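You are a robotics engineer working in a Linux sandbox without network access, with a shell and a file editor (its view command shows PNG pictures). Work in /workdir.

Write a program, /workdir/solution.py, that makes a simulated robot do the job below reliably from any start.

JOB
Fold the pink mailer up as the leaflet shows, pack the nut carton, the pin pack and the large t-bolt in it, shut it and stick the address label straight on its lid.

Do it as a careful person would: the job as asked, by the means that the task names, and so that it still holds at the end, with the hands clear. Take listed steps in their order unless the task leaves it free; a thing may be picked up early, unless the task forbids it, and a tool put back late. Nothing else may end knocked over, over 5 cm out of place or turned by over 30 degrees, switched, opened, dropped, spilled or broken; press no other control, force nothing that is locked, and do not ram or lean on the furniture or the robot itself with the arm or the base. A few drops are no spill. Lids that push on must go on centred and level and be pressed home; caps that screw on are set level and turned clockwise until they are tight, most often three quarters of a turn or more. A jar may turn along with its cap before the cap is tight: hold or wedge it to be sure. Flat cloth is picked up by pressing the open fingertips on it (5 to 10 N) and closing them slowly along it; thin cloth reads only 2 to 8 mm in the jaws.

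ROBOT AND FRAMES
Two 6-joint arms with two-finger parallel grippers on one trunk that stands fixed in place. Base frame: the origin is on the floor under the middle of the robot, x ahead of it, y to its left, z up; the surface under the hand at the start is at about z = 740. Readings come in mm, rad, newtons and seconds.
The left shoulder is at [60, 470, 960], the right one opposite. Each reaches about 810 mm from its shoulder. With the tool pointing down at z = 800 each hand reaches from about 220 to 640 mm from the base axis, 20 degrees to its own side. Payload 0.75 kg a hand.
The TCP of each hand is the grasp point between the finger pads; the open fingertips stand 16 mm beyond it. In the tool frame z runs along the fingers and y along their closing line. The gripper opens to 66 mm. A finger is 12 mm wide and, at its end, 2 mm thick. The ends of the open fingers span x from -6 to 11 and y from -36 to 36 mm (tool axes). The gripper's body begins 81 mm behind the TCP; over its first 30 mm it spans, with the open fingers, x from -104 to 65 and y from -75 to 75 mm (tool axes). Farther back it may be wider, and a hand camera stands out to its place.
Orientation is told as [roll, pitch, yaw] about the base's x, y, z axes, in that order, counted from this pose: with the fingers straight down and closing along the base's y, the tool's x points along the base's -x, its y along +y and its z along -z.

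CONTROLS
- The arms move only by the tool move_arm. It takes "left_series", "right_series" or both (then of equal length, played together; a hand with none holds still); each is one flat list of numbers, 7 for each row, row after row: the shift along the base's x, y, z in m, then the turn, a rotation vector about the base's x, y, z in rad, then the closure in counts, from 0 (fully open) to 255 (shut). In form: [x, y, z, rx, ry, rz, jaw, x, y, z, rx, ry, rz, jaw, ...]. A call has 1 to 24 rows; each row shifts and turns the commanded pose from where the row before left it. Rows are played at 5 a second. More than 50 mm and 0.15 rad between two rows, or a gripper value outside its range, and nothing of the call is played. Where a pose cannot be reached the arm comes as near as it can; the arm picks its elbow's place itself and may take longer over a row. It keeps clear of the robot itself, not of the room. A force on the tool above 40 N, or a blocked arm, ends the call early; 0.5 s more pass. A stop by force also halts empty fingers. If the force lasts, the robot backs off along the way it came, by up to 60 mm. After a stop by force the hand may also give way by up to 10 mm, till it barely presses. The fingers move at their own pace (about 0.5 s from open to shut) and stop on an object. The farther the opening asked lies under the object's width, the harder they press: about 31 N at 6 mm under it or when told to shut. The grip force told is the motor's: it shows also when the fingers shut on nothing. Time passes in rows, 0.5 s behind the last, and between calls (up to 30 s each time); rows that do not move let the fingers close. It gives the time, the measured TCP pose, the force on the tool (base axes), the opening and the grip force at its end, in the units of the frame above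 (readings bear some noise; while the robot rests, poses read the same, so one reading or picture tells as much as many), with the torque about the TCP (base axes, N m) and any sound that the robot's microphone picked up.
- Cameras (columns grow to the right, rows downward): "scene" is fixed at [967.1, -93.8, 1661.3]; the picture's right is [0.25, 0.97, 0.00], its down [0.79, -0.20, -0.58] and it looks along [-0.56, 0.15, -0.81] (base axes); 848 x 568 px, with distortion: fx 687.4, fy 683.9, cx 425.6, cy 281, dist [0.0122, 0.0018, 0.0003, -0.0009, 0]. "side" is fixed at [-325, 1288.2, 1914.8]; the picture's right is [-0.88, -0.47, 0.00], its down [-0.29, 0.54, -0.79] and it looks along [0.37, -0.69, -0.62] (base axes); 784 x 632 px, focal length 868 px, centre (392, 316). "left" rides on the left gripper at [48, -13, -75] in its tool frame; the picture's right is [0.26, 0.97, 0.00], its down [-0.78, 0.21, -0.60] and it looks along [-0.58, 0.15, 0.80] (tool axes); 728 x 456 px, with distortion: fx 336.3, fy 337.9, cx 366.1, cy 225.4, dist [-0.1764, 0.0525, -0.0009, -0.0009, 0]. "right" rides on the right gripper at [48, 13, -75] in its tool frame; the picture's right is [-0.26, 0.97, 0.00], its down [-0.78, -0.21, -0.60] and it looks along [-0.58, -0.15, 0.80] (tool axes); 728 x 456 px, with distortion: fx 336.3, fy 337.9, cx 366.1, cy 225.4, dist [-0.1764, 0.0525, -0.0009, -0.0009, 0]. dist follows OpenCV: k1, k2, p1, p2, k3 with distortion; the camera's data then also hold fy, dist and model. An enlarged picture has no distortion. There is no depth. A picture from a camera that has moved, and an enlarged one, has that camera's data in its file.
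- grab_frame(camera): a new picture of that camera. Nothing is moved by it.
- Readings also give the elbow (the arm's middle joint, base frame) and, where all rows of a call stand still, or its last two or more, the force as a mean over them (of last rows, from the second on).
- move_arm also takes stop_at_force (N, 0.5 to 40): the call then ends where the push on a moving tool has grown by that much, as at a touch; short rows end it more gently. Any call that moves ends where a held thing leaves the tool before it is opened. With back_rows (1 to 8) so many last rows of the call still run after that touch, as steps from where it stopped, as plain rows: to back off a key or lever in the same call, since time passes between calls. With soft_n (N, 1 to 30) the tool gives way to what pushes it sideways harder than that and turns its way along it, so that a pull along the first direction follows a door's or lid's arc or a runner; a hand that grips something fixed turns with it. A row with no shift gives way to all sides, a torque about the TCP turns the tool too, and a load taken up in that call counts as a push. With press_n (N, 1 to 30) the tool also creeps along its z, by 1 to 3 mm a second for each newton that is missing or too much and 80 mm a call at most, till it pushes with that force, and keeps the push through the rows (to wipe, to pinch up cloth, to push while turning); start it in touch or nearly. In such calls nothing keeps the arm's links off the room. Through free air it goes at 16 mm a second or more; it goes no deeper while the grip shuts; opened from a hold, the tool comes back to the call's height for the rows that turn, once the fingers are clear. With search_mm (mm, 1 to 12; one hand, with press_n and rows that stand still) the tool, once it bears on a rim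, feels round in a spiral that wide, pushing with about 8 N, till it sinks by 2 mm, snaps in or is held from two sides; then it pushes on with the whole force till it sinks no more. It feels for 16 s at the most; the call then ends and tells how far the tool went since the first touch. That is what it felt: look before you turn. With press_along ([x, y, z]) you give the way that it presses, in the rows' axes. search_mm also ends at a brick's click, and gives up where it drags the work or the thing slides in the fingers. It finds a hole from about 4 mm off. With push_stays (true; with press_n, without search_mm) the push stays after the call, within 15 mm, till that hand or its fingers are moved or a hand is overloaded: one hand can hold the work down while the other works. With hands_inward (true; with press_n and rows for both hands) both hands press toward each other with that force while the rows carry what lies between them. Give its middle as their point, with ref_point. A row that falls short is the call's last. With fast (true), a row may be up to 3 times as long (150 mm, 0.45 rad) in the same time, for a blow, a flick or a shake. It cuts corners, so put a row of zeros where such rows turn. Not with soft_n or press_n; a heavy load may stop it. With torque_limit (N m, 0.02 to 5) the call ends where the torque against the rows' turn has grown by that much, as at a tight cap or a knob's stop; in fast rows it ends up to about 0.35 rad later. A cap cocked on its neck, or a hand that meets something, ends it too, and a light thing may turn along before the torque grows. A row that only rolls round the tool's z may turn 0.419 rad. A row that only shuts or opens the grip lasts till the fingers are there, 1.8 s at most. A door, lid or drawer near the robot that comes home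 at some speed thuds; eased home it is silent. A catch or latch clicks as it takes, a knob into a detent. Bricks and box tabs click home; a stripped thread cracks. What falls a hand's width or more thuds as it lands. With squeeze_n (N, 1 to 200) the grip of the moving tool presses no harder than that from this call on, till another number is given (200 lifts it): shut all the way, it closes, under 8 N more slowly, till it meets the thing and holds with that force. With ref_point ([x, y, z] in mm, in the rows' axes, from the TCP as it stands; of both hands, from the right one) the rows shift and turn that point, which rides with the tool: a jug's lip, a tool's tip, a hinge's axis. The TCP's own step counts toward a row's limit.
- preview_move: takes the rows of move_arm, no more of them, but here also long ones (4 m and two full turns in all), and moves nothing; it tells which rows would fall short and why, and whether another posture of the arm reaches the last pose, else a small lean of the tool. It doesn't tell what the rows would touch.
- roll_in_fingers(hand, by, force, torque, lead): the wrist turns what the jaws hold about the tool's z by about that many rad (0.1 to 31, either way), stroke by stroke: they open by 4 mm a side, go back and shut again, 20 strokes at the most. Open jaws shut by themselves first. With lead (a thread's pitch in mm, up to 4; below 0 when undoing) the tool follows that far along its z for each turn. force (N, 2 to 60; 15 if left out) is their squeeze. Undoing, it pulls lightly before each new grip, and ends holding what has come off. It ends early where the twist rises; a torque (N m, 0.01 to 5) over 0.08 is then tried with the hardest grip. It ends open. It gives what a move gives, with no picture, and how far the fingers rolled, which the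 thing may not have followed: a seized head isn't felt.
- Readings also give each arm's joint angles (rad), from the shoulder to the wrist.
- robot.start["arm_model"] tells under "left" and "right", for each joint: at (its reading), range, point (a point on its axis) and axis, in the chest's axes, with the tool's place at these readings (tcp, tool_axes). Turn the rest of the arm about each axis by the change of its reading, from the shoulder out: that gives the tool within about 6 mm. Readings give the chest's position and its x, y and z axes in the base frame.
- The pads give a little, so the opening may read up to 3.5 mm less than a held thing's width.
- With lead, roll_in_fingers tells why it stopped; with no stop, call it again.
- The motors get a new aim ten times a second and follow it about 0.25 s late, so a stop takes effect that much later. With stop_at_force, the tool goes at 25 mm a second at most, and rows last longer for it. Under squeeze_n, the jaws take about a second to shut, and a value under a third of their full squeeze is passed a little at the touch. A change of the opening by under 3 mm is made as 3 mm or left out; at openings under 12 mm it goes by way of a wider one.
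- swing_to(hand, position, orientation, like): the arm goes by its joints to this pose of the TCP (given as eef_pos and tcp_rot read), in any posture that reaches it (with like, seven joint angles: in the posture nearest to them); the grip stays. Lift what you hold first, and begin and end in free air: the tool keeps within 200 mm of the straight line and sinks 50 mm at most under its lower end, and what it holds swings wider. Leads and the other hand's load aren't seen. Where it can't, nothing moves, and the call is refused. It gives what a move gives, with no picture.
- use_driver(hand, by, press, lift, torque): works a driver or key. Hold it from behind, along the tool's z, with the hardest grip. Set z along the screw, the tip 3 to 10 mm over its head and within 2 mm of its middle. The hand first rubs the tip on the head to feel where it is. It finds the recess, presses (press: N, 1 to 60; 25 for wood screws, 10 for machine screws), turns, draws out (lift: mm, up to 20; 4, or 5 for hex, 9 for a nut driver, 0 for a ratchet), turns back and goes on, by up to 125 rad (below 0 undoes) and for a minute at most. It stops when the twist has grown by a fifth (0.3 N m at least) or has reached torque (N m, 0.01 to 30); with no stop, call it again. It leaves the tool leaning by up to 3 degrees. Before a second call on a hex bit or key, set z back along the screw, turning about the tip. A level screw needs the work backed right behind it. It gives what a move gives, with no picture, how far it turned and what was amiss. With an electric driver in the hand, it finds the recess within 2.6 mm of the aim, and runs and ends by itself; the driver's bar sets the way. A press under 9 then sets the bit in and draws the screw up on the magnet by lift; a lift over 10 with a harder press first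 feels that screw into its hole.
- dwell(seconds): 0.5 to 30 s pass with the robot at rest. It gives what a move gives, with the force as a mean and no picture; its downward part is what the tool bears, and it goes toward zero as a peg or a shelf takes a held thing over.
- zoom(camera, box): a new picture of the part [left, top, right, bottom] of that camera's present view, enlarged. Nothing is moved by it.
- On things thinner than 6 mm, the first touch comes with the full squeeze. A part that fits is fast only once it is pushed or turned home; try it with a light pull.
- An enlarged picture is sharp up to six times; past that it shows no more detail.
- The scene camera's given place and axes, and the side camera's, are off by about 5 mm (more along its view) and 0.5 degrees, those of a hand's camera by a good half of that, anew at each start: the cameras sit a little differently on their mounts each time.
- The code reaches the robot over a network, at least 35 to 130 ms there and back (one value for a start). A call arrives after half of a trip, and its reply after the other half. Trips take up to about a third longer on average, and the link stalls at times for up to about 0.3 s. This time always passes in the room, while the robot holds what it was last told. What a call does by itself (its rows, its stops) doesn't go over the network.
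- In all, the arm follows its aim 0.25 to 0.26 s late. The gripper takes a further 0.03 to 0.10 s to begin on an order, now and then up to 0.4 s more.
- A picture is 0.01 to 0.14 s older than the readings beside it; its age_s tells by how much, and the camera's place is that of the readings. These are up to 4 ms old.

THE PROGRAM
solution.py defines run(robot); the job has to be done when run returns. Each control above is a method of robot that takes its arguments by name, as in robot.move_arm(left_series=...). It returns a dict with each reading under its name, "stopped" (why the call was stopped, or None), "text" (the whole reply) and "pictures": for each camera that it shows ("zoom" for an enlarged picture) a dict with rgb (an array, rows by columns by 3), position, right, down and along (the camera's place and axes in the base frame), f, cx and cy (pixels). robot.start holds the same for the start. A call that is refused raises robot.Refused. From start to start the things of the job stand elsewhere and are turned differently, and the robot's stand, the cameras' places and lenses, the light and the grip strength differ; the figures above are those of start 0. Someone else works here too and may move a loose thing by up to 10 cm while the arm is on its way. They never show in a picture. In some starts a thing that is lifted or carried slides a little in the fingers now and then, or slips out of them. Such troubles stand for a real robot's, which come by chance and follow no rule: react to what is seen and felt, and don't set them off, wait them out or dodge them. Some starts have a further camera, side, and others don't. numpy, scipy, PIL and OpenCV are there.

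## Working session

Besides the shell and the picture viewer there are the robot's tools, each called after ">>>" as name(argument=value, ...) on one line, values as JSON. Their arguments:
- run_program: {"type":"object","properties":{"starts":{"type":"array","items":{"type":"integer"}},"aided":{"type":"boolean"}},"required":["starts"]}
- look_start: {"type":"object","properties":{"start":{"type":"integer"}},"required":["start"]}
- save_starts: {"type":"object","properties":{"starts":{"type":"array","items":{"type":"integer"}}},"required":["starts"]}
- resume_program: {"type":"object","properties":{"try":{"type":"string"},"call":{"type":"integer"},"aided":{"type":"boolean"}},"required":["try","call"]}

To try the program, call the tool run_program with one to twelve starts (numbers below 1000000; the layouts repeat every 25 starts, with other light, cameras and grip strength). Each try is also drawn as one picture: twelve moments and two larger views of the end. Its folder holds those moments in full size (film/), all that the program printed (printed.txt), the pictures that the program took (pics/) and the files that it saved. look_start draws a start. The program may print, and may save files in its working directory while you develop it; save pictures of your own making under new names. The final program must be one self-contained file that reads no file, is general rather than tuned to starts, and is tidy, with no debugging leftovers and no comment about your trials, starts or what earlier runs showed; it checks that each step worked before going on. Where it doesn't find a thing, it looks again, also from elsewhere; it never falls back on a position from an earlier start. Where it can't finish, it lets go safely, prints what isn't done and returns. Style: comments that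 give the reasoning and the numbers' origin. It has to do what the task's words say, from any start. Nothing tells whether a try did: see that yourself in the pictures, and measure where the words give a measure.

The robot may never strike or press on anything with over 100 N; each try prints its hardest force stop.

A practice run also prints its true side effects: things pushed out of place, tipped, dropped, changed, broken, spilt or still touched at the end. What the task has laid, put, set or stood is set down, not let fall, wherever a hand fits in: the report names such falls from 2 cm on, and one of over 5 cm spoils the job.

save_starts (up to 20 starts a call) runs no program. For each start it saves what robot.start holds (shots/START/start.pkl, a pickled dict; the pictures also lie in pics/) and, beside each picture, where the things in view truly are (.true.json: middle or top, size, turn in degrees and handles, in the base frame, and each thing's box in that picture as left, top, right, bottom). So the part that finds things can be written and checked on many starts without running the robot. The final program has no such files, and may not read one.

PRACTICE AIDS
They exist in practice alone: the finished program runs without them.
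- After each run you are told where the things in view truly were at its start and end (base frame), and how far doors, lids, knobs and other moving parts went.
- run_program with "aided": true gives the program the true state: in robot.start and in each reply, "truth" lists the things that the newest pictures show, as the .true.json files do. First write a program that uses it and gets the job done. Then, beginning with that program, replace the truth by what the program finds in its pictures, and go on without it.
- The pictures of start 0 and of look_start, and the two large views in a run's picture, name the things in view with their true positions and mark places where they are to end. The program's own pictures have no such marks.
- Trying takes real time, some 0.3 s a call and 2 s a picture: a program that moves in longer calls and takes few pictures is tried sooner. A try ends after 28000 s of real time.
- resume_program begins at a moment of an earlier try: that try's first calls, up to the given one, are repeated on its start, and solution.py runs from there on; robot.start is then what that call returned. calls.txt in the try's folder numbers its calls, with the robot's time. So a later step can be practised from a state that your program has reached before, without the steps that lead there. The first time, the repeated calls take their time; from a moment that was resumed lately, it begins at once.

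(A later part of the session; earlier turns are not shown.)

```bash
cd /workdir; ls; wc -l src/*.py; cat build.sh
```

```text
__pycache__
an1.py
an2.py
an20.py
an3.py
an4.py
an5.py
an6.py
an7.py
an8.py
an9.py
base.py
build.sh
cal.pkl
cal1.pkl
cal1.py
cal2.py
cal3.py
cp0_cal.pkl
e1.py
e10.py
e11.py
e12.py
e13.py
e14.py
e15.py
e16.py
e17.py
e18.py
e19.py
e2.py
e20.py
e21.py
e22.py
e23.py
e24.py
e25.py
e26.py
e27.py
e28.py
e29.py
e3.py
e30.py
e31.py
e32.py
e33.py
e4.py
e40.py
e5.py
e6.py
e7.py
e8.py
e9.py
feas.py
hp.py
hp2.py
last.sh
lib.py
mock.py
model.py
montage.py
mos.py
ov.py
pics
runs
shots
solution.py
src
start0
summ.py
summ2.py
t1.py
t2.py
t_fit.py
t_rough.py
top.py
v
vv.py
  173 src/a_geom.py
  173 src/b_rig.py
  121 src/c_flat.py
   91 src/d_mailer.py
  142 src/d_see.py
  213 src/e_plan.py
  381 src/f_fold.py
  220 src/g_pack.py
   92 src/h_label.py
   79 src/i_main.py
  175 src/z_dev.py
 1860 total
#!/bin/bash
# build.sh exp.py [checkpoint.pkl | TRY CALL]
cd /workdir; cat src/[a-y]_*.py src/z_dev.py > solution.py
if [ -n "$3" ]; then python3 -c "
import base64,sys,pickle,glob
S=pickle.load(open(glob.glob('runs/$2*/states.pkl')[0],'rb'))
if $3 not in S: print('have',sorted(S),file=sys.stderr)
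print('import base64\nSTATE=pickle.loads(base64.b64decode(%r))'%base64.b64encode(S[$3]))" >> solution.py
elif [ -n "$2" ]; then python3 -c "
import base64,sys,pickle
b=open('$2','rb').read();print('import base64\nSTATE=pickle.loads(base64.b64decode(%r))'%base64.b64encode(b));print('call',pickle.loads(b)['n'],file=sys.stderr)" >> solution.py; else echo "STATE=None" >> solution.py; fi
cat $1 >> solution.py; echo "run=dev(run)" >> solution.py; python3 -m py_compile solution.py
```

```bash
cd /workdir; cat src/a_geom.py src/b_rig.py
```

```text
import cv2
import numpy as np
from scipy.optimize import least_squares, minimize
from scipy.spatial.distance import cdist
from scipy.spatial.transform import Rotation

# ---------------------------------------------------------------------------------------------
# Geometry. Lengths are in mm and angles in rad. A pose is a pair (point, 3 x 3 matrix of axes).
# ---------------------------------------------------------------------------------------------
TABLE = 740.0
UP = np.array([0.0, 0.0, 1.0])
DOWN_TOOL = np.diag([-1.0, 1.0, -1.0])
SIDE = {'left': 1, 'right': -1}
rad = np.radians


def vec(*x):
    return np.array(x, float)


def unit(v):
    return np.asarray(v, float) / np.linalg.norm(v)


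def turn(w):
    return cv2.Rodrigues(np.asarray(w, float))[0]


def turn_of(axes):
    return Rotation.from_matrix(axes).as_rotvec()


def about_x(a):
    c, s = np.cos(a), np.sin(a)
    return np.array([[1, 0, 0], [0, c, -s], [0, s, c]])


def about_y(a):
    c, s = np.cos(a), np.sin(a)
    return np.array([[c, 0, s], [0, 1, 0], [-s, 0, c]])


def about_z(a):
    c, s = np.cos(a), np.sin(a)
    return np.array([[c, -s, 0], [s, c, 0], [0, 0, 1]])


def tool_axes(along, closing):
    """Axes of a tool whose fingers point `along` and close as nearly along `closing` as they can."""
    z = unit(along)
    y = unit(np.asarray(closing, float) - z * np.dot(closing, z))
    return np.column_stack([np.cross(y, z), y, z])


def wrap(a):
    return (a + np.pi) % (2 * np.pi) - np.pi


# Link lengths and joint ranges are those of robot.start["arm_model"], without its idle third joint.
UPPER_ARM, ELBOW_SET, FOREARM, HAND = 300.0, 60.0, 300.0, 199.7
TIP = vec(5.5, 0, 16.3)
# The robot does not lead its wrist through the straight position, so the wrist stays bent one way.
JOINT_MIN = vec(-3.054, -1.815, 0.33, -3.054, 0.14, -3.054)
JOINT_MAX = vec(3.054, 1.222, 3.107, 3.054, 2.199, 3.054)


def shoulder(hand):
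    return vec(60, 470 * SIDE[hand], 960)


def chain(hand, q):
    """Elbow, wrist, TCP, tool axes and Jacobian at the joint angles q."""
    g = -SIDE[hand]
    a0 = about_z(g * q[0])
    a1 = a0 @ about_y(q[1])
    a2 = a1 @ about_y(q[2])
    a3 = a2 @ about_z(g * q[3])
    a4 = a3 @ about_y(q[4])
    a5 = a4 @ about_z(g * q[5])
    root = shoulder(hand)
    elbow = root + a1 @ vec(ELBOW_SET, 0, UPPER_ARM)
    wrist = elbow + a2[:, 2] * FOREARM
    tcp = wrist + a5[:, 2] * HAND
    spin = np.array([g * UP, a1[:, 1], a2[:, 1], g * a3[:, 2], a4[:, 1], g * a5[:, 2]])
    lever = tcp - np.array([root, root, elbow, wrist, wrist, wrist])
    return elbow, wrist, tcp, a5, np.vstack([np.cross(spin, lever).T, spin.T])


def forward(hand, q):
    return chain(hand, q)[2:4]


def inverse(hand, tcp, axes, near=None):
    """Joint angles with the elbow up, or None out of reach. The rolls go on from the angles `near`."""
    g = -SIDE[hand]
    d = tcp - axes[:, 2] * HAND - shoulder(hand)
    upper, set_angle = np.hypot(ELBOW_SET, UPPER_ARM), np.arctan2(ELBOW_SET, UPPER_ARM)
    c = (d @ d - upper ** 2 - FOREARM ** 2) / (2 * upper * FOREARM)
    if abs(c) > 1:
        return None
    bend, bearing = np.arccos(c), np.arctan2(d[1], d[0])
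    q1 = (np.arctan2(np.hypot(d[0], d[1]), d[2]) - set_angle
          - np.arctan2(FOREARM * np.sin(bend), upper + FOREARM * np.cos(bend)))
    q2 = bend + set_angle
    m = (about_z(bearing) @ about_y(q1 + q2)).T @ axes
    q = vec(g * bearing, q1, q2, g * np.arctan2(m[1, 2], m[0, 2]),
            np.arccos(np.clip(m[2, 2], -1, 1)), g * np.arctan2(m[2, 1], -m[2, 0]))
    if near is not None:
        q[3:] = near[3:] + wrap(q[3:] - near[3:])
    return q


class Camera:
    """A picture with the place, axes (as columns: right, down, along) and lens of its camera."""

    def __init__(self, picture, place=None, axes=None):
        self.picture = picture
        self.rgb = picture['rgb']
        self.place = np.array(picture['position'], float) if place is None else place
        self.axes = np.column_stack([picture[k] for k in ('right', 'down', 'along')]) if axes is None else axes
        self.focal = vec(picture['f'], picture.get('fy', picture['f']))
        self.centre = vec(picture['cx'], picture['cy'])
        self.dist = np.array(picture.get('dist', np.zeros(5)), float)
        self.matrix = np.vstack([np.column_stack([np.diag(self.focal), self.centre]), UP])

    def at(self, place, axes):
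        return Camera(self.picture, place, axes)

    def nudged(self, x):
        return self.at(self.place + x[:3], turn(x[3:6]) @ self.axes)

    def plain(self):
        """The same view without the distortion of the lens."""
        if not self.dist.any():
            return self
        picture = dict(self.picture, rgb=cv2.undistort(self.rgb, self.matrix, self.dist), dist=np.zeros(5))
        return Camera(picture, self.place, self.axes)

    def project(self, points):
        p = (np.asarray(points, float) - self.place) @ self.axes
        depth = np.maximum(p[..., 2], 1e-3)
        x, y = p[..., 0] / depth, p[..., 1] / depth
        k1, k2, p1, p2, k3 = self.dist
        r2 = x * x + y * y
        k = 1 + r2 * (k1 + r2 * (k2 + r2 * k3))
        bent = np.stack([x * k + 2 * p1 * x * y + p2 * (r2 + 2 * x * x),
                         y * k + p1 * (r2 + 2 * y * y) + 2 * p2 * x * y], -1)
        return bent * self.focal + self.centre

    def shows(self, points, margin=4):
        p = (np.asarray(points, float) - self.place) @ self.axes
        px = self.project(points)
        size = vec(self.rgb.shape[1], self.rgb.shape[0])
        # Beyond 60 degrees off the axis the lens formula no longer holds.
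        return ((p[..., 2] > 20) & (np.hypot(p[..., 0], p[..., 1]) < 1.75 * p[..., 2])
                & (px >= margin).all(-1) & (px < size - 1 - margin).all(-1))

    def rays(self, pixels):
        stop = (cv2.TERM_CRITERIA_COUNT, 20, 0)
        xy = cv2.undistortPointsIter(np.asarray(pixels, float).reshape(-1, 1, 2), self.matrix, self.dist, None, None, stop)
        return np.column_stack([xy[:, 0], np.ones(len(xy))]) @ self.axes.T

    def on_level(self, pixels, z):
        rays = self.rays(pixels)
        return self.place + rays * ((z - self.place[2]) / rays[:, 2])[:, None]


def sample(image, pixels):
    """Values of a float image at an (n, m, 2) array of pixel places; NaN outside."""
    p = np.clip(pixels, -9, 9999).astype(np.float32)
    return cv2.remap(image, p[..., 0], p[..., 1], cv2.INTER_LINEAR,
                     borderMode=cv2.BORDER_CONSTANT, borderValue=(np.nan,) * 4)


# ---------------------------------------------------------------------------------------------
# The arms. All poses from here on are true poses of the point between the fingertips.
# ---------------------------------------------------------------------------------------------
class Trouble(Exception):
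    """A step cannot be done or did not work."""


PLAY = vec(4, 13, 11, 2, 4, 4) / 1000
STIFFNESS = vec(82, 235, 275, 50, 125, 12) * 1000
OPEN, SHUT = 0, 255


def jaw_for(opening):
    return float(np.clip(255 * (1 - opening / 66), 0, 255))


class Way:
    """A waypoint: fingertip place, tool axes, jaw order, and the force and the torque about that
    place (N mm) that the hand is to exert."""

    def __init__(self, tip=None, axes=None, jaw=None, push=(0, 0, 0), twist=(0, 0, 0)):
        self.tip, self.axes, self.jaw = tip, axes, jaw
        self.push, self.twist = vec(*push), vec(*twist)


class Arm:
    def __init__(self, hand, reply):
        self.hand = hand
        self.offsets, self.shift, self.mount = np.zeros(6), np.zeros(3), np.zeros(6)
        self.play, self.eye, self.load = PLAY.copy(), None, np.zeros((0, 3))
        self.read(reply)
        self.aim = self.q.copy()
        self.drag = np.zeros(6)
        self.goal = Way(*self.pose(), OPEN)
        self.lookout = self.q

    def read(self, reply):
        hand = self.hand
        self.tcp = np.array(reply[hand + '_eef_pos'], float)
        self.tcp_axes = Rotation.from_euler('xyz', reply[hand + '_tcp_rot']).as_matrix() @ DOWN_TOOL
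        self.q = np.delete(np.array(reply[hand + '_joint angles'], float), 2)
        self.opening = reply[hand + '_opening']
        self.force = np.array(reply.get(hand + '_mean force', reply[hand + '_contact_force']), float)
        self.torque = np.array(reply[hand + '_torque'], float)

    def pose(self, q=None):
        tcp, axes = forward(self.hand, (self.q if q is None else q) + self.offsets)
        return tcp + self.shift + axes @ TIP, axes

    def joints_for(self, tip, axes, near=None):
        q = inverse(self.hand, tip - self.shift - axes @ TIP, axes, near)
        return None if q is None else q - self.offsets

    def true_camera(self, camera, state=None):
        q, tcp, tcp_axes = state or (self.q, self.tcp, self.tcp_axes)
        tip, axes = self.pose(q)
        seat = tcp_axes.T @ (camera.place - tcp) - TIP + self.mount[:3]
        return camera.at(tip + axes @ seat, axes @ turn(self.mount[3:]) @ tcp_axes.T @ camera.axes)

    def rows(self, ways):
        """Rows of move_arm that lead through the waypoints, one each."""
        rows, at = [], self.q.copy()
        for way in ways:
            q = self.joints_for(way.tip, way.axes, at)
            if q is None or (q < JOINT_MIN).any() or (q > JOINT_MAX).any():
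                raise Trouble(f'the {self.hand} hand does not reach {np.round(way.tip)}')
            self.drag = np.clip(self.drag + (q - at) / 0.002, -1, 1)
            at = q
            wrench = np.r_[way.push, way.twist + np.cross(way.axes @ TIP, way.push)]
            load = chain(self.hand, q)[4].T @ wrench / STIFFNESS
            aim = q + self.drag * self.play + load
            (p0, a0), (p1, a1) = forward(self.hand, self.aim), forward(self.hand, aim)
            rows.append(np.r_[(p1 - p0) / 1000, turn_of(a1 @ a0.T), way.jaw])
            self.aim = aim
        return np.array(rows)

    def learn_aim(self):
        seen = self.q + self.drag * self.play
        self.aim += 0.6 * (np.abs(self.drag) > 0.99) * (seen - self.aim)


def between(a, b, t):
    return Way(a.tip + (b.tip - a.tip) * t, turn(turn_of(b.axes @ a.axes.T) * t) @ a.axes, b.jaw,
               a.push + (b.push - a.push) * t, a.twist + (b.twist - a.twist) * t)


class Rig:
    def __init__(self, robot):
        self.robot = robot
        self.arms = {hand: Arm(hand, robot.start) for hand in SIDE}
        self.room, self.clicks = PLATE, 0

    def __getitem__(self, hand):
        return self.arms[hand]

    def take(self, reply):
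        for arm in self.arms.values():
            arm.read(reply)
        self.reply = reply
        self.clicks += sum(line.count('click') for line in reply['text'].splitlines() if line.startswith('heard'))
        return reply

    def move(self, paths, step=25.0, free=True, rest=0, firm=True, **options):
        paths = {h: list(p) if isinstance(p, (list, tuple)) else [p] for h, p in paths.items()}
        dense = {h: [] for h in paths}
        last = {h: self[h].goal for h in paths}
        for i in range(max(map(len, paths.values()))):
            ends, count = {}, 1
            for h, path in paths.items():
                a, b = last[h], path[min(i, len(path) - 1)]
                ends[h] = b = Way(a.tip if b.tip is None else np.asarray(b.tip, float),
                                  a.axes if b.axes is None else b.axes, a.jaw if b.jaw is None else b.jaw,
                                  b.push, b.twist)
                count = max(count, np.linalg.norm(b.tip - a.tip) / step,
                            np.linalg.norm(turn_of(b.axes @ a.axes.T)) / min(0.135, step / 120))
            count = int(np.ceil(count - 1e-6))
            for h in paths:
                dense[h] += [between(last[h], ends[h], (k + 1) / count) for k in range(count)]
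            last = ends
        rows = {h: self[h].rows(dense[h] + dense[h][-1:] * rest) for h in paths}
        for h in paths:
            self[h].goal = last[h]
        # A row may hold 50 mm and 0.15 rad; the allowance for friction can push one over that.
        parts = np.ceil(np.max([np.maximum(np.linalg.norm(r[:, :3], axis=1) / 0.049, np.linalg.norm(r[:, 3:6], axis=1) / 0.149)
                                for r in rows.values()], 0)).clip(1).astype(int)
        for r in rows.values():
            r[:, :6] /= parts[:, None]
        rows, count = {h: r.repeat(parts, 0) for h, r in rows.items()}, parts.sum()
        for i in range(0, count, 24):
            series = {h + '_series': np.concatenate(r[i:i + 24]).tolist() for h, r in rows.items()}
            reply = self.take(self.robot.move_arm(**series, **options))
            failure = reply['stopped'] or ('out of reach' in reply['text'] and 'a row fell short')
            if failure:
                for h in paths:
                    arm = self[h]
                    arm.aim, arm.drag, arm.goal = arm.q.copy(), np.zeros(6), Way(*arm.pose(), arm.goal.jaw)
                if firm:
                    raise Trouble(f"a move was stopped: {failure}")
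                return False
        if free:
            for h in paths:
                self[h].learn_aim()
        return True

    def settle(self, hands, within=1.0, tries=3):
        for _ in range(tries):
            off = [h for h in hands if np.linalg.norm(self[h].pose()[0] - self[h].goal.tip) > within]
            if not off:
                return
            self.move({h: Way() for h in off}, rest=1)

    def look(self, name):
        camera = Camera(self.robot.grab_frame(camera=name)['pictures'][name])
        if name not in SIDE:
            return camera
        arm = self[name]
        arm.eye = camera.at(arm.tcp_axes.T @ (camera.place - arm.tcp), arm.tcp_axes.T @ camera.axes)
        return arm.true_camera(camera)

    def look_at(self, hand, points):
        """A picture from a hand that is enlarged to hold just the points."""
        arm = self[hand]
        if arm.eye is None:
            self.look(hand)
        camera = arm.true_camera(arm.eye.at(arm.tcp + arm.tcp_axes @ arm.eye.place, arm.tcp_axes @ arm.eye.axes))
        size = vec(*camera.rgb.shape[1::-1])
        pixels = camera.project(points[camera.shows(points, -150)]).clip(0, size)
        low, high = (pixels.min(0), pixels.max(0)) if len(pixels) else (0 * size, size)
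        extent = size * np.clip(((high - low + 16) / size).max(), 1 / 6, 1)
        corner = np.clip((low + high - extent) / 2, 0, size - extent)
        box = [int(x) for x in np.r_[corner, corner + extent]]
        return arm.true_camera(Camera(self.robot.zoom(camera=hand, box=box)['pictures']['zoom']))
```

```bash
cd /workdir; cat src/c_flat.py src/d_mailer.py src/d_see.py
```

```text
# ---------------------------------------------------------------------------------------------
# The flat blank, and calibration of the arms on it.
# ---------------------------------------------------------------------------------------------
CARD = 1.6
CUT_EDGES = [
    [(-111.8, 10.5), (-111.8, 83.5)], [(-110, 83.7), (-108.8, 107), (-94.5, 132.7), (-60, 132.7)],
    [(-54.7, 128), (-54.7, 144)], [(-51.5, 144.5), (-48.3, 204.8), (-38, 204.8)], [(-18, 204.8), (18, 204.8)],
    [(38, 204.8), (48.3, 204.8), (51.5, 144.5)], [(54.7, 144), (54.7, 128)],
    [(60, 132.7), (94.5, 132.7), (108.8, 107), (110, 83.7)],
    [(113.5, 80), (116.5, 92), (124, 103.5), (134, 113), (145, 120.5), (157, 127.3), (193.7, 127.3), (211, 79)],
    [(216.5, 73.5), (246.5, 73.5), (255, 71.8), (262, 67), (266.8, 60), (268.5, 51.5), (268.5, 0)]]


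def edge_points(lines, step=3.0):
    points, normals = [], []
    for line in lines:
        for a, b in zip(np.array(line, float), np.array(line[1:], float)):
            length = np.linalg.norm(b - a)
            t = (b - a) / length
            for s in np.linspace(2, length - 2, max(2, int(length / step))):
                points.append(np.r_[a + t * s, 0])
                normals.append(vec(-t[1], t[0], 0))
    mirror = vec(1, -1, 1)
    return np.vstack([points, points * mirror]), np.vstack([normals, normals * mirror])


OUTLINE, OUTWARD = edge_points(CUT_EDGES)


class Frame:
    """A level frame on the table."""

    def __init__(self, x, y, yaw, z=TABLE):
        self.origin, self.yaw, self.axes = vec(x, y, z), yaw, about_z(yaw)

    def __call__(self, *point):
        return self.origin + np.asarray(point[0] if len(point) == 1 else point, float) @ self.axes.T

    def way(self, *direction):
        return np.asarray(direction[0] if len(direction) == 1 else direction, float) @ self.axes.T

    def local(self, point):
        return (np.asarray(point, float) - self.origin) @ self.axes


def pinkness(rgb):
    f = cv2.GaussianBlur(rgb.astype(np.float32), (0, 0), 0.8)
    r, g, b = f[..., 0], f[..., 1], f[..., 2]
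    return 3 * (b - g + 0.25 * (r - g)) / (r + g + b + 40), f.mean(2)


def find_edges(camera, pink, light, points, outward, reach):
    px = camera.project(points)
    t = camera.project(points + np.cross(UP, outward)) - px
    n = np.column_stack([-t[:, 1], t[:, 0]]) / np.linalg.norm(t, axis=1)[:, None]
    n *= np.sign(((camera.project(points + outward) - px) * n).sum(1))[:, None]
    s = np.arange(-reach - 3, reach + 3.01, 0.5)
    lines = px[:, None] + s[None, :, None] * n[:, None]
    a, l = sample(pink, lines), sample(light, lines)
    drop = a[:, 4:-8] - a[:, 8:-4]
    hidden = np.minimum(l[:, :-12], l[:, 12:]) < 0.45 * np.maximum(l[:, :-12], l[:, 12:])
    drop = np.where(np.isnan(drop) | hidden | ~(a[:, :-12] > 0.02) | ~(a[:, 12:] < 0.02), 0, drop)
    i, k = drop.argmax(1).clip(1, drop.shape[1] - 2), np.arange(len(px))
    y0, y1, y2 = drop[k, i - 1], drop[k, i], drop[k, i + 1]
    off = s[6:-6][i] + 0.5 * np.clip(0.5 * (y0 - y2) / np.minimum(y0 - 2 * y1 + y2, -1e-9), -1, 1)
    found = y1 > 0.08
    return points[found], (px + off[:, None] * n)[found], n[found]


def camera_from_blank(camera, blank):
    pink, light = pinkness(camera.rgb)
    points, outward = blank(OUTLINE + CARD * UP), blank.way(OUTWARD)
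    sight, model = Sight(camera, blank.origin), Mailer(blank)
    plain = sight.camera

    def overlap(x):
        sight.camera = plain.nudged(np.r_[0, 0, 0, x])
        return sight.overlap(model) - 1e5 * x @ x

    x = np.r_[0, 0, 0, climb(overlap, 3, 0.04, 0.004)]
    for reach in (20, 12, 6, 4, 3):
        view = camera.nudged(x)
        seen = view.shows(points)
        if seen.sum() < 40:
            return None
        p, px, n = find_edges(view, pink, light, points[seen], outward[seen], reach)
        if len(p) < 40:
            return None
        fit = least_squares(lambda x: np.r_[((camera.nudged(x).project(p) - px) * n).sum(1), x[:3] / 20, x[3:] / 0.08],
                            x, loss='cauchy', f_scale=max(reach / 6, 0.5), x_scale=[1] * 3 + [0.004] * 3)
        x = fit.x
    hits = (np.abs(fit.fun[:-6]) < 1).sum()
    if hits < 100:
        return None
    spread = np.linalg.inv(fit.jac.T @ fit.jac) * 0.3 ** 2 + np.diag([0.3 ** 2] * 3 + [0.001 ** 2] * 3)
    return camera.nudged(x), np.linalg.cholesky(np.linalg.inv(spread)).T


ERROR_SPREAD = np.r_[rad([2, 0.5, 0.5, 5, 2, 4]), 8, 8, 3, 3, 3, 4, rad([0.4] * 3)]


def fit_arms(rig, views, blank):
    """views: (hand, state, camera as read, camera found, weights)"""
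    def apply(x):
        for i, arm in enumerate(rig.arms.values()):
            arm.offsets, arm.shift, arm.mount = np.split(x[15 * i:15 * i + 15] * ERROR_SPREAD, [6, 9])
        return Frame(blank.origin[0] + 20 * x[30], blank.origin[1] + 20 * x[31], blank.yaw + 0.1 * x[32])

    def misfit(x):
        moved, out = apply(x), []
        spin = moved.axes @ blank.axes.T
        for hand, state, told, found, weights in views:
            camera = rig[hand].true_camera(told, state)
            out.append(weights @ np.r_[camera.place - moved(blank.local(found.place)),
                                       turn_of(camera.axes @ (spin @ found.axes).T)])
        return np.r_[np.ravel(out), x]

    fit = least_squares(misfit, np.zeros(33), loss='soft_l1', f_scale=2)
    return apply(fit.x), np.linalg.norm(fit.fun[:-33].reshape(-1, 6), axis=1)



# ---------------------------------------------------------------------------------------------
# The mailer as a tree of flat panels, measured on pictures of the blank. u points from the middle
# of the base to the lid, v to the left. An angle is 0 where a panel lies flat with its parent.
# ---------------------------------------------------------------------------------------------
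def mirrored(half):
    return half + [(u, -v) for u, v in half[::-1]]


def make_panels():
    """name: (parent, point on the crease, direction from the crease outward, outline)"""
    panels = {
        'base': (None, (0, 0), (1, 0), mirrored([(-53.5, 85.5), (53.5, 85.5)])),
        'front': ('base', (-53.5, 0), (-1, 0), mirrored([(-101.3, 0.1), (-104.4, 7.4), (-111.8, 10.5), (-111.8, 83.7),
                                                         (-53.5, 83.7)])),
        'back': ('base', (53.5, 0), (1, 0), mirrored([(53.5, 83.7), (111.5, 83.7)])),
        'lid': ('back', (111.5, 0), (1, 0), mirrored([(111.5, 77.5), (215.5, 77.5)])),
        'flap': ('lid', (215.5, 0), (1, 0), mirrored([(215.5, 73.5), (246.5, 73.5), (255, 71.8), (262, 67),
                                                      (266.8, 60), (268.5, 51.5)]))}
    ear = [(56, 83.7), (56, 128.7), (60, 132.7), (94.5, 132.7), (108.8, 107), (110, 83.7)]
    for side, s in SIDE.items():
        for name, parent, u, v, outline in (
                ('front ear', 'front', -78, 83.7, [(-u, v) for u, v in ear]),
                ('back ear', 'back', 78, 83.7, ear),
                ('outer', 'base', 0, 85.5, [(-54.7, 85.5), (-54.7, 143), (54.7, 143), (54.7, 85.5)]),
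                ('top', side + ' outer', 0, 143, [(-52, 143), (-51.5, 148), (51.5, 148), (52, 143)]),
                ('inner', side + ' top', 0, 148, [(-51.5, 148), (-48.3, 204.8), (48.3, 204.8), (51.5, 148)]),
                ('wing', 'lid', 175, 77.5, [(113, 77.5), (113.5, 80), (116.5, 92), (124, 103.5), (134, 113),
                                            (145, 120.5), (157, 127.3), (193.7, 127.3), (211.5, 77.5)])):
            panels[f'{side} {name}'] = (parent, (u, s * v), (0, s), [(u, s * v) for u, v in outline])
    return panels


PANELS = make_panels()


def family(name):
    """A panel and all that hang on it."""
    return [name] + [kin for child, panel in PANELS.items() if panel[0] == name for kin in family(child)]


def along_lines(corners, step, closed=True):
    corners = np.asarray(corners, float)
    ends = zip(corners, np.roll(corners, -1, 0) if closed else corners[1:])
    return np.vstack([np.linspace(a, b, int(np.linalg.norm(b - a) / step) + 1, endpoint=False) for a, b in ends])


def flat(points):
    """Places (u, v) on the blank as points in the middle of the card's thickness."""
    points = np.asarray(points, float)
    return np.concatenate([points, np.full(points.shape[:-1] + (1,), CARD / 2)], -1)


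def inside(outline, step, margin):
    """A grid of places that lie within an outline by the margin at least."""
    outline = np.array(outline, np.float32)
    low, high = outline.min(0) + margin, outline.max(0) - margin
    us, vs = (np.linspace(a, b, max(int((b - a) / step), 0) + 2) for a, b in zip(low, high))
    return np.reshape([(u, v) for u in us for v in vs if cv2.pointPolygonTest(outline, (u, v), True) > margin - 0.1], (-1, 2))


RIMS = {name: flat(np.vstack([along_lines(panel[3], 12), inside(panel[3], 22, 17)])) for name, panel in PANELS.items()}


class Mailer:
    def __init__(self, frame, angles=None):
        self.frame = frame
        self.angles = dict(angles or dict.fromkeys(PANELS, 0.0))
        self.placings = {'base': (frame.axes, frame.origin)}

    def bent(self, changes):
        return Mailer(self.frame, {**self.angles, **changes})

    def placing(self, name):
        """Rotation and shift that take a panel from the flat blank to where it is."""
        if name not in self.placings:
            parent, point, (u, v), _ = PANELS[name]
            axes, origin = self.placing(parent)
            bend, point = turn(vec(v, -u, 0) * rad(self.angles[name])), vec(*point, CARD / 2)
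            self.placings[name] = axes @ bend, origin + axes @ (point - bend @ point)
        return self.placings[name]

    def point(self, name, points):
        axes, origin = self.placing(name)
        return origin + np.asarray(points, float) @ axes.T

    def cloud(self, leave_out=()):
        """Points on the rims of the panels, as far as they stand up from the table."""
        points = np.vstack([self.point(name, RIMS[name]) for name in PANELS if name not in leave_out])
        return points[points[:, 2] > TABLE + 5]


# ---------------------------------------------------------------------------------------------
# Seeing the mailer: its model is moved and bent till it covers the pink of the pictures and its
# edges lie on theirs.
# ---------------------------------------------------------------------------------------------
def colours(rgb, blur):
    """Logarithms of brightness, of magenta against green and of blue against red. Shade shifts only
    the first. In any light the second is about 0.37 on the card and 0 or less on all else."""
    r, g, b = np.log(cv2.GaussianBlur(rgb.astype(np.float32), (0, 0), blur) + 6).transpose(2, 0, 1)
    return np.dstack([(r + g + b) / 3, r + b - 2 * g, b - r])


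def panel_map():
    """The number of the panel at each millimetre of the blank, counted from u = -130 and v = -220."""
    numbers = np.full((440, 420), -1, np.int16)
    for i, panel in enumerate(PANELS.values()):
        cv2.fillPoly(numbers, [np.round(np.add(panel[3], (130, 220))).astype(np.int32)], i)
    return numbers


def panel_edges(step=4.0):
    """Short pieces of all the panels' outlines: panel number, middle, and half the piece as a vector."""
    pieces = []
    for i, panel in enumerate(PANELS.values()):
        ends = along_lines(panel[3], step)
        half = (np.roll(ends, -1, 0) - ends) / 2
        # The pieces lie on the two faces of the card by turns.
        face = CARD * (np.arange(len(ends)) % 2)
        pieces.append(np.column_stack([np.full(len(ends), i), ends + half, face, half, 0 * face]))
    pieces = np.vstack(pieces)
    return pieces[:, 0].astype(int), pieces[:, 1:4], pieces[:, 4:]


PANEL_MAP = panel_map()
EDGE_PANEL, EDGE_MIDDLE, EDGE_HALF = panel_edges()
CORNERS = [flat(panel[3]) for panel in PANELS.values()]


class Sight:
    """A picture prepared for comparing with the model of the mailer. Scores are in mm of edge."""

    def __init__(self, camera, near):
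        self.camera = camera = camera.plain()
        self.scale = camera.focal[0] / np.linalg.norm(near - camera.place)
        light, magenta, _ = colours(camera.rgb, 1.2).transpose(2, 0, 1)
        # The robot is black, and what it hides counts neither way.
        self.pink = (np.clip((magenta - 0.19) / 0.08, -1, 1) * np.clip((light - 3.3) / 0.9, 0.15, 1))[::2, ::2].copy()
        self.slopes = {}

    def silhouette(self, mailer):
        mask = np.zeros(self.pink.shape, np.uint8)
        corners = self.camera.project(np.vstack([mailer.point(*each) for each in zip(PANELS, CORNERS)]))
        corners = np.round(8 * corners.clip(-3000, 3000)).astype(np.int32)
        for polygon in np.split(corners, np.cumsum([len(c) for c in CORNERS])[:-1]):
            cv2.fillPoly(mask, [polygon], 1, shift=4)
        return mask

    def overlap(self, mailer):
        """4 square millimetres of pink under the model weigh as much as 1 mm of edge."""
        mask = self.silhouette(mailer)
        return cv2.mean(self.pink, mask)[0] * cv2.countNonZero(mask) / self.scale ** 2

    def share(self, mailer):
        """Of what the model covers and the robot does not hide: 1 if all is pink, -1 if nothing is."""
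        under = self.pink[self.silhouette(mailer) > 0]
        return under.sum() / (np.abs(under).sum() + 2000 * self.scale ** 2 / 4 * 0.1)

    def edges(self, mailer, blur):
        """For each piece of edge: the length of it that is in sight, and how sharp an edge lies there (0 to 1)."""
        if blur not in self.slopes:
            c = colours(self.camera.rgb, max(blur * self.scale, 0.7)) * np.float32((1, 1.5, 0.7))
            self.slopes[blur] = [cv2.Sobel(c, -1, *d) * np.float32(max(blur * self.scale, 1) / 8) for d in ((1, 0), (0, 1))]
        axes, origin = map(np.array, zip(*map(mailer.placing, PANELS)))
        middle = origin[EDGE_PANEL] + np.einsum('nij,nj->ni', axes[EDGE_PANEL], EDGE_MIDDLE)
        half = np.einsum('nij,nj->ni', axes[EDGE_PANEL], EDGE_HALF)
        eye = np.einsum('pi,pij->pj', self.camera.place - origin, axes)[:, None]
        rays = (middle - self.camera.place) @ axes
        reach = (CARD / 2 - eye[..., 2]) / (rays[..., 2] + 1e-9)
        u, v = ((eye[..., k] + reach * rays[..., k] + shift).clip(0, 419).astype(int) for k, shift in ((0, 130.5), (1, 220.5)))
        hidden = ((PANEL_MAP[v, u] == np.arange(len(PANELS))[:, None]) & (reach < 0.9995)).any(0)
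        pixels = self.camera.project(middle)
        along = self.camera.project(middle + half) - pixels
        length = np.linalg.norm(along, axis=1) + 1e-6
        c, s = (along / length[:, None]).T[..., None]
        dx, dy = (sample(slope, pixels[None])[0] for slope in self.slopes[blur])
        across, lengthwise = (((dy * c - dx * s) ** 2).sum(1), ((dx * c + dy * s) ** 2).sum(1))
        sharp = np.sqrt(across) / (np.sqrt(across) + 3 * np.sqrt(lengthwise) + 0.08)
        return np.where(hidden | np.isnan(sharp), 0, 2 * length / self.scale), np.nan_to_num(sharp)

    def score(self, mailer, blur):
        length, sharp = self.edges(mailer, blur)
        return 0.25 * self.overlap(mailer) + length @ (sharp - 0.15)


def moved(mailer, x):
    """The mailer shifted by x[0] and x[1] and turned by x[2], which is in mm at a radius of 100 mm."""
    return Mailer(Frame(*(mailer.frame.origin[:2] + x[:2]), mailer.frame.yaw + x[2] / 100), mailer.angles)


def climb(score, count, step, fine):
    """Where a score of `count` numbers is highest, from zeros on."""
    simplex = step * np.vstack([np.zeros(count), np.eye(count)])
    return minimize(lambda x: -score(x), simplex[0], method='Nelder-Mead',
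                    options=dict(initial_simplex=simplex, xatol=fine, fatol=np.inf, maxfev=40 * count)).x


def fit_mailer(cameras, mailer, loose):
    """The mailer as the pictures show it. `loose` gives the range of each angle that is not known."""
    sights = [Sight(camera, mailer.frame(0, 0, 40)) for camera in cameras]

    def score(m, blur):
        return sum(sight.score(m, blur) for sight in sights)

    def scan(m):
        for name, (low, high) in loose.items():
            m = max((m.bent({name: a}) for a in np.arange(low, high + 0.1, 3)), key=lambda m: score(m, 1.6))
        return m

    def cover(m, step):
        return moved(m, climb(lambda x: sum(sight.overlap(moved(m, x)) for sight in sights), 3, step, 1.5))

    def polish(m, blur):
        def varied(x):
            return moved(m, x).bent({name: m.angles[name] + by for name, by in zip(loose, x[3:])})
        return varied(climb(lambda x: score(varied(x), blur), 3 + len(loose), 1.5 * blur, 0.3))

    # Either it is about where it was, or it has been shifted.
    guesses = scan(mailer), scan(cover(scan(cover(mailer, 20)), 4))
    return polish(max((polish(m, 1.6) for m in guesses), key=lambda m: score(m, 1.6)), 0.8), sights


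def rough_blank(cameras):
    """The flat blank, wherever it lies before the robot, and the share of it that is seen pink."""
    sights = [Sight(camera, vec(350, 0, TABLE)) for camera in cameras]

    def overlap(m):
        return sum(sight.overlap(m) for sight in sights)

    guesses = [Mailer(Frame(330, y, yaw)) for y in (-180, 0, 180) for yaw in (-1.2, -0.6, 0, 0.6, 1.2)]
    blank = max((moved(m, climb(lambda x: overlap(moved(m, x)), 3, 30, 3)) for m in guesses), key=overlap)
    return blank.frame, max(sight.share(blank) for sight in sights)
```

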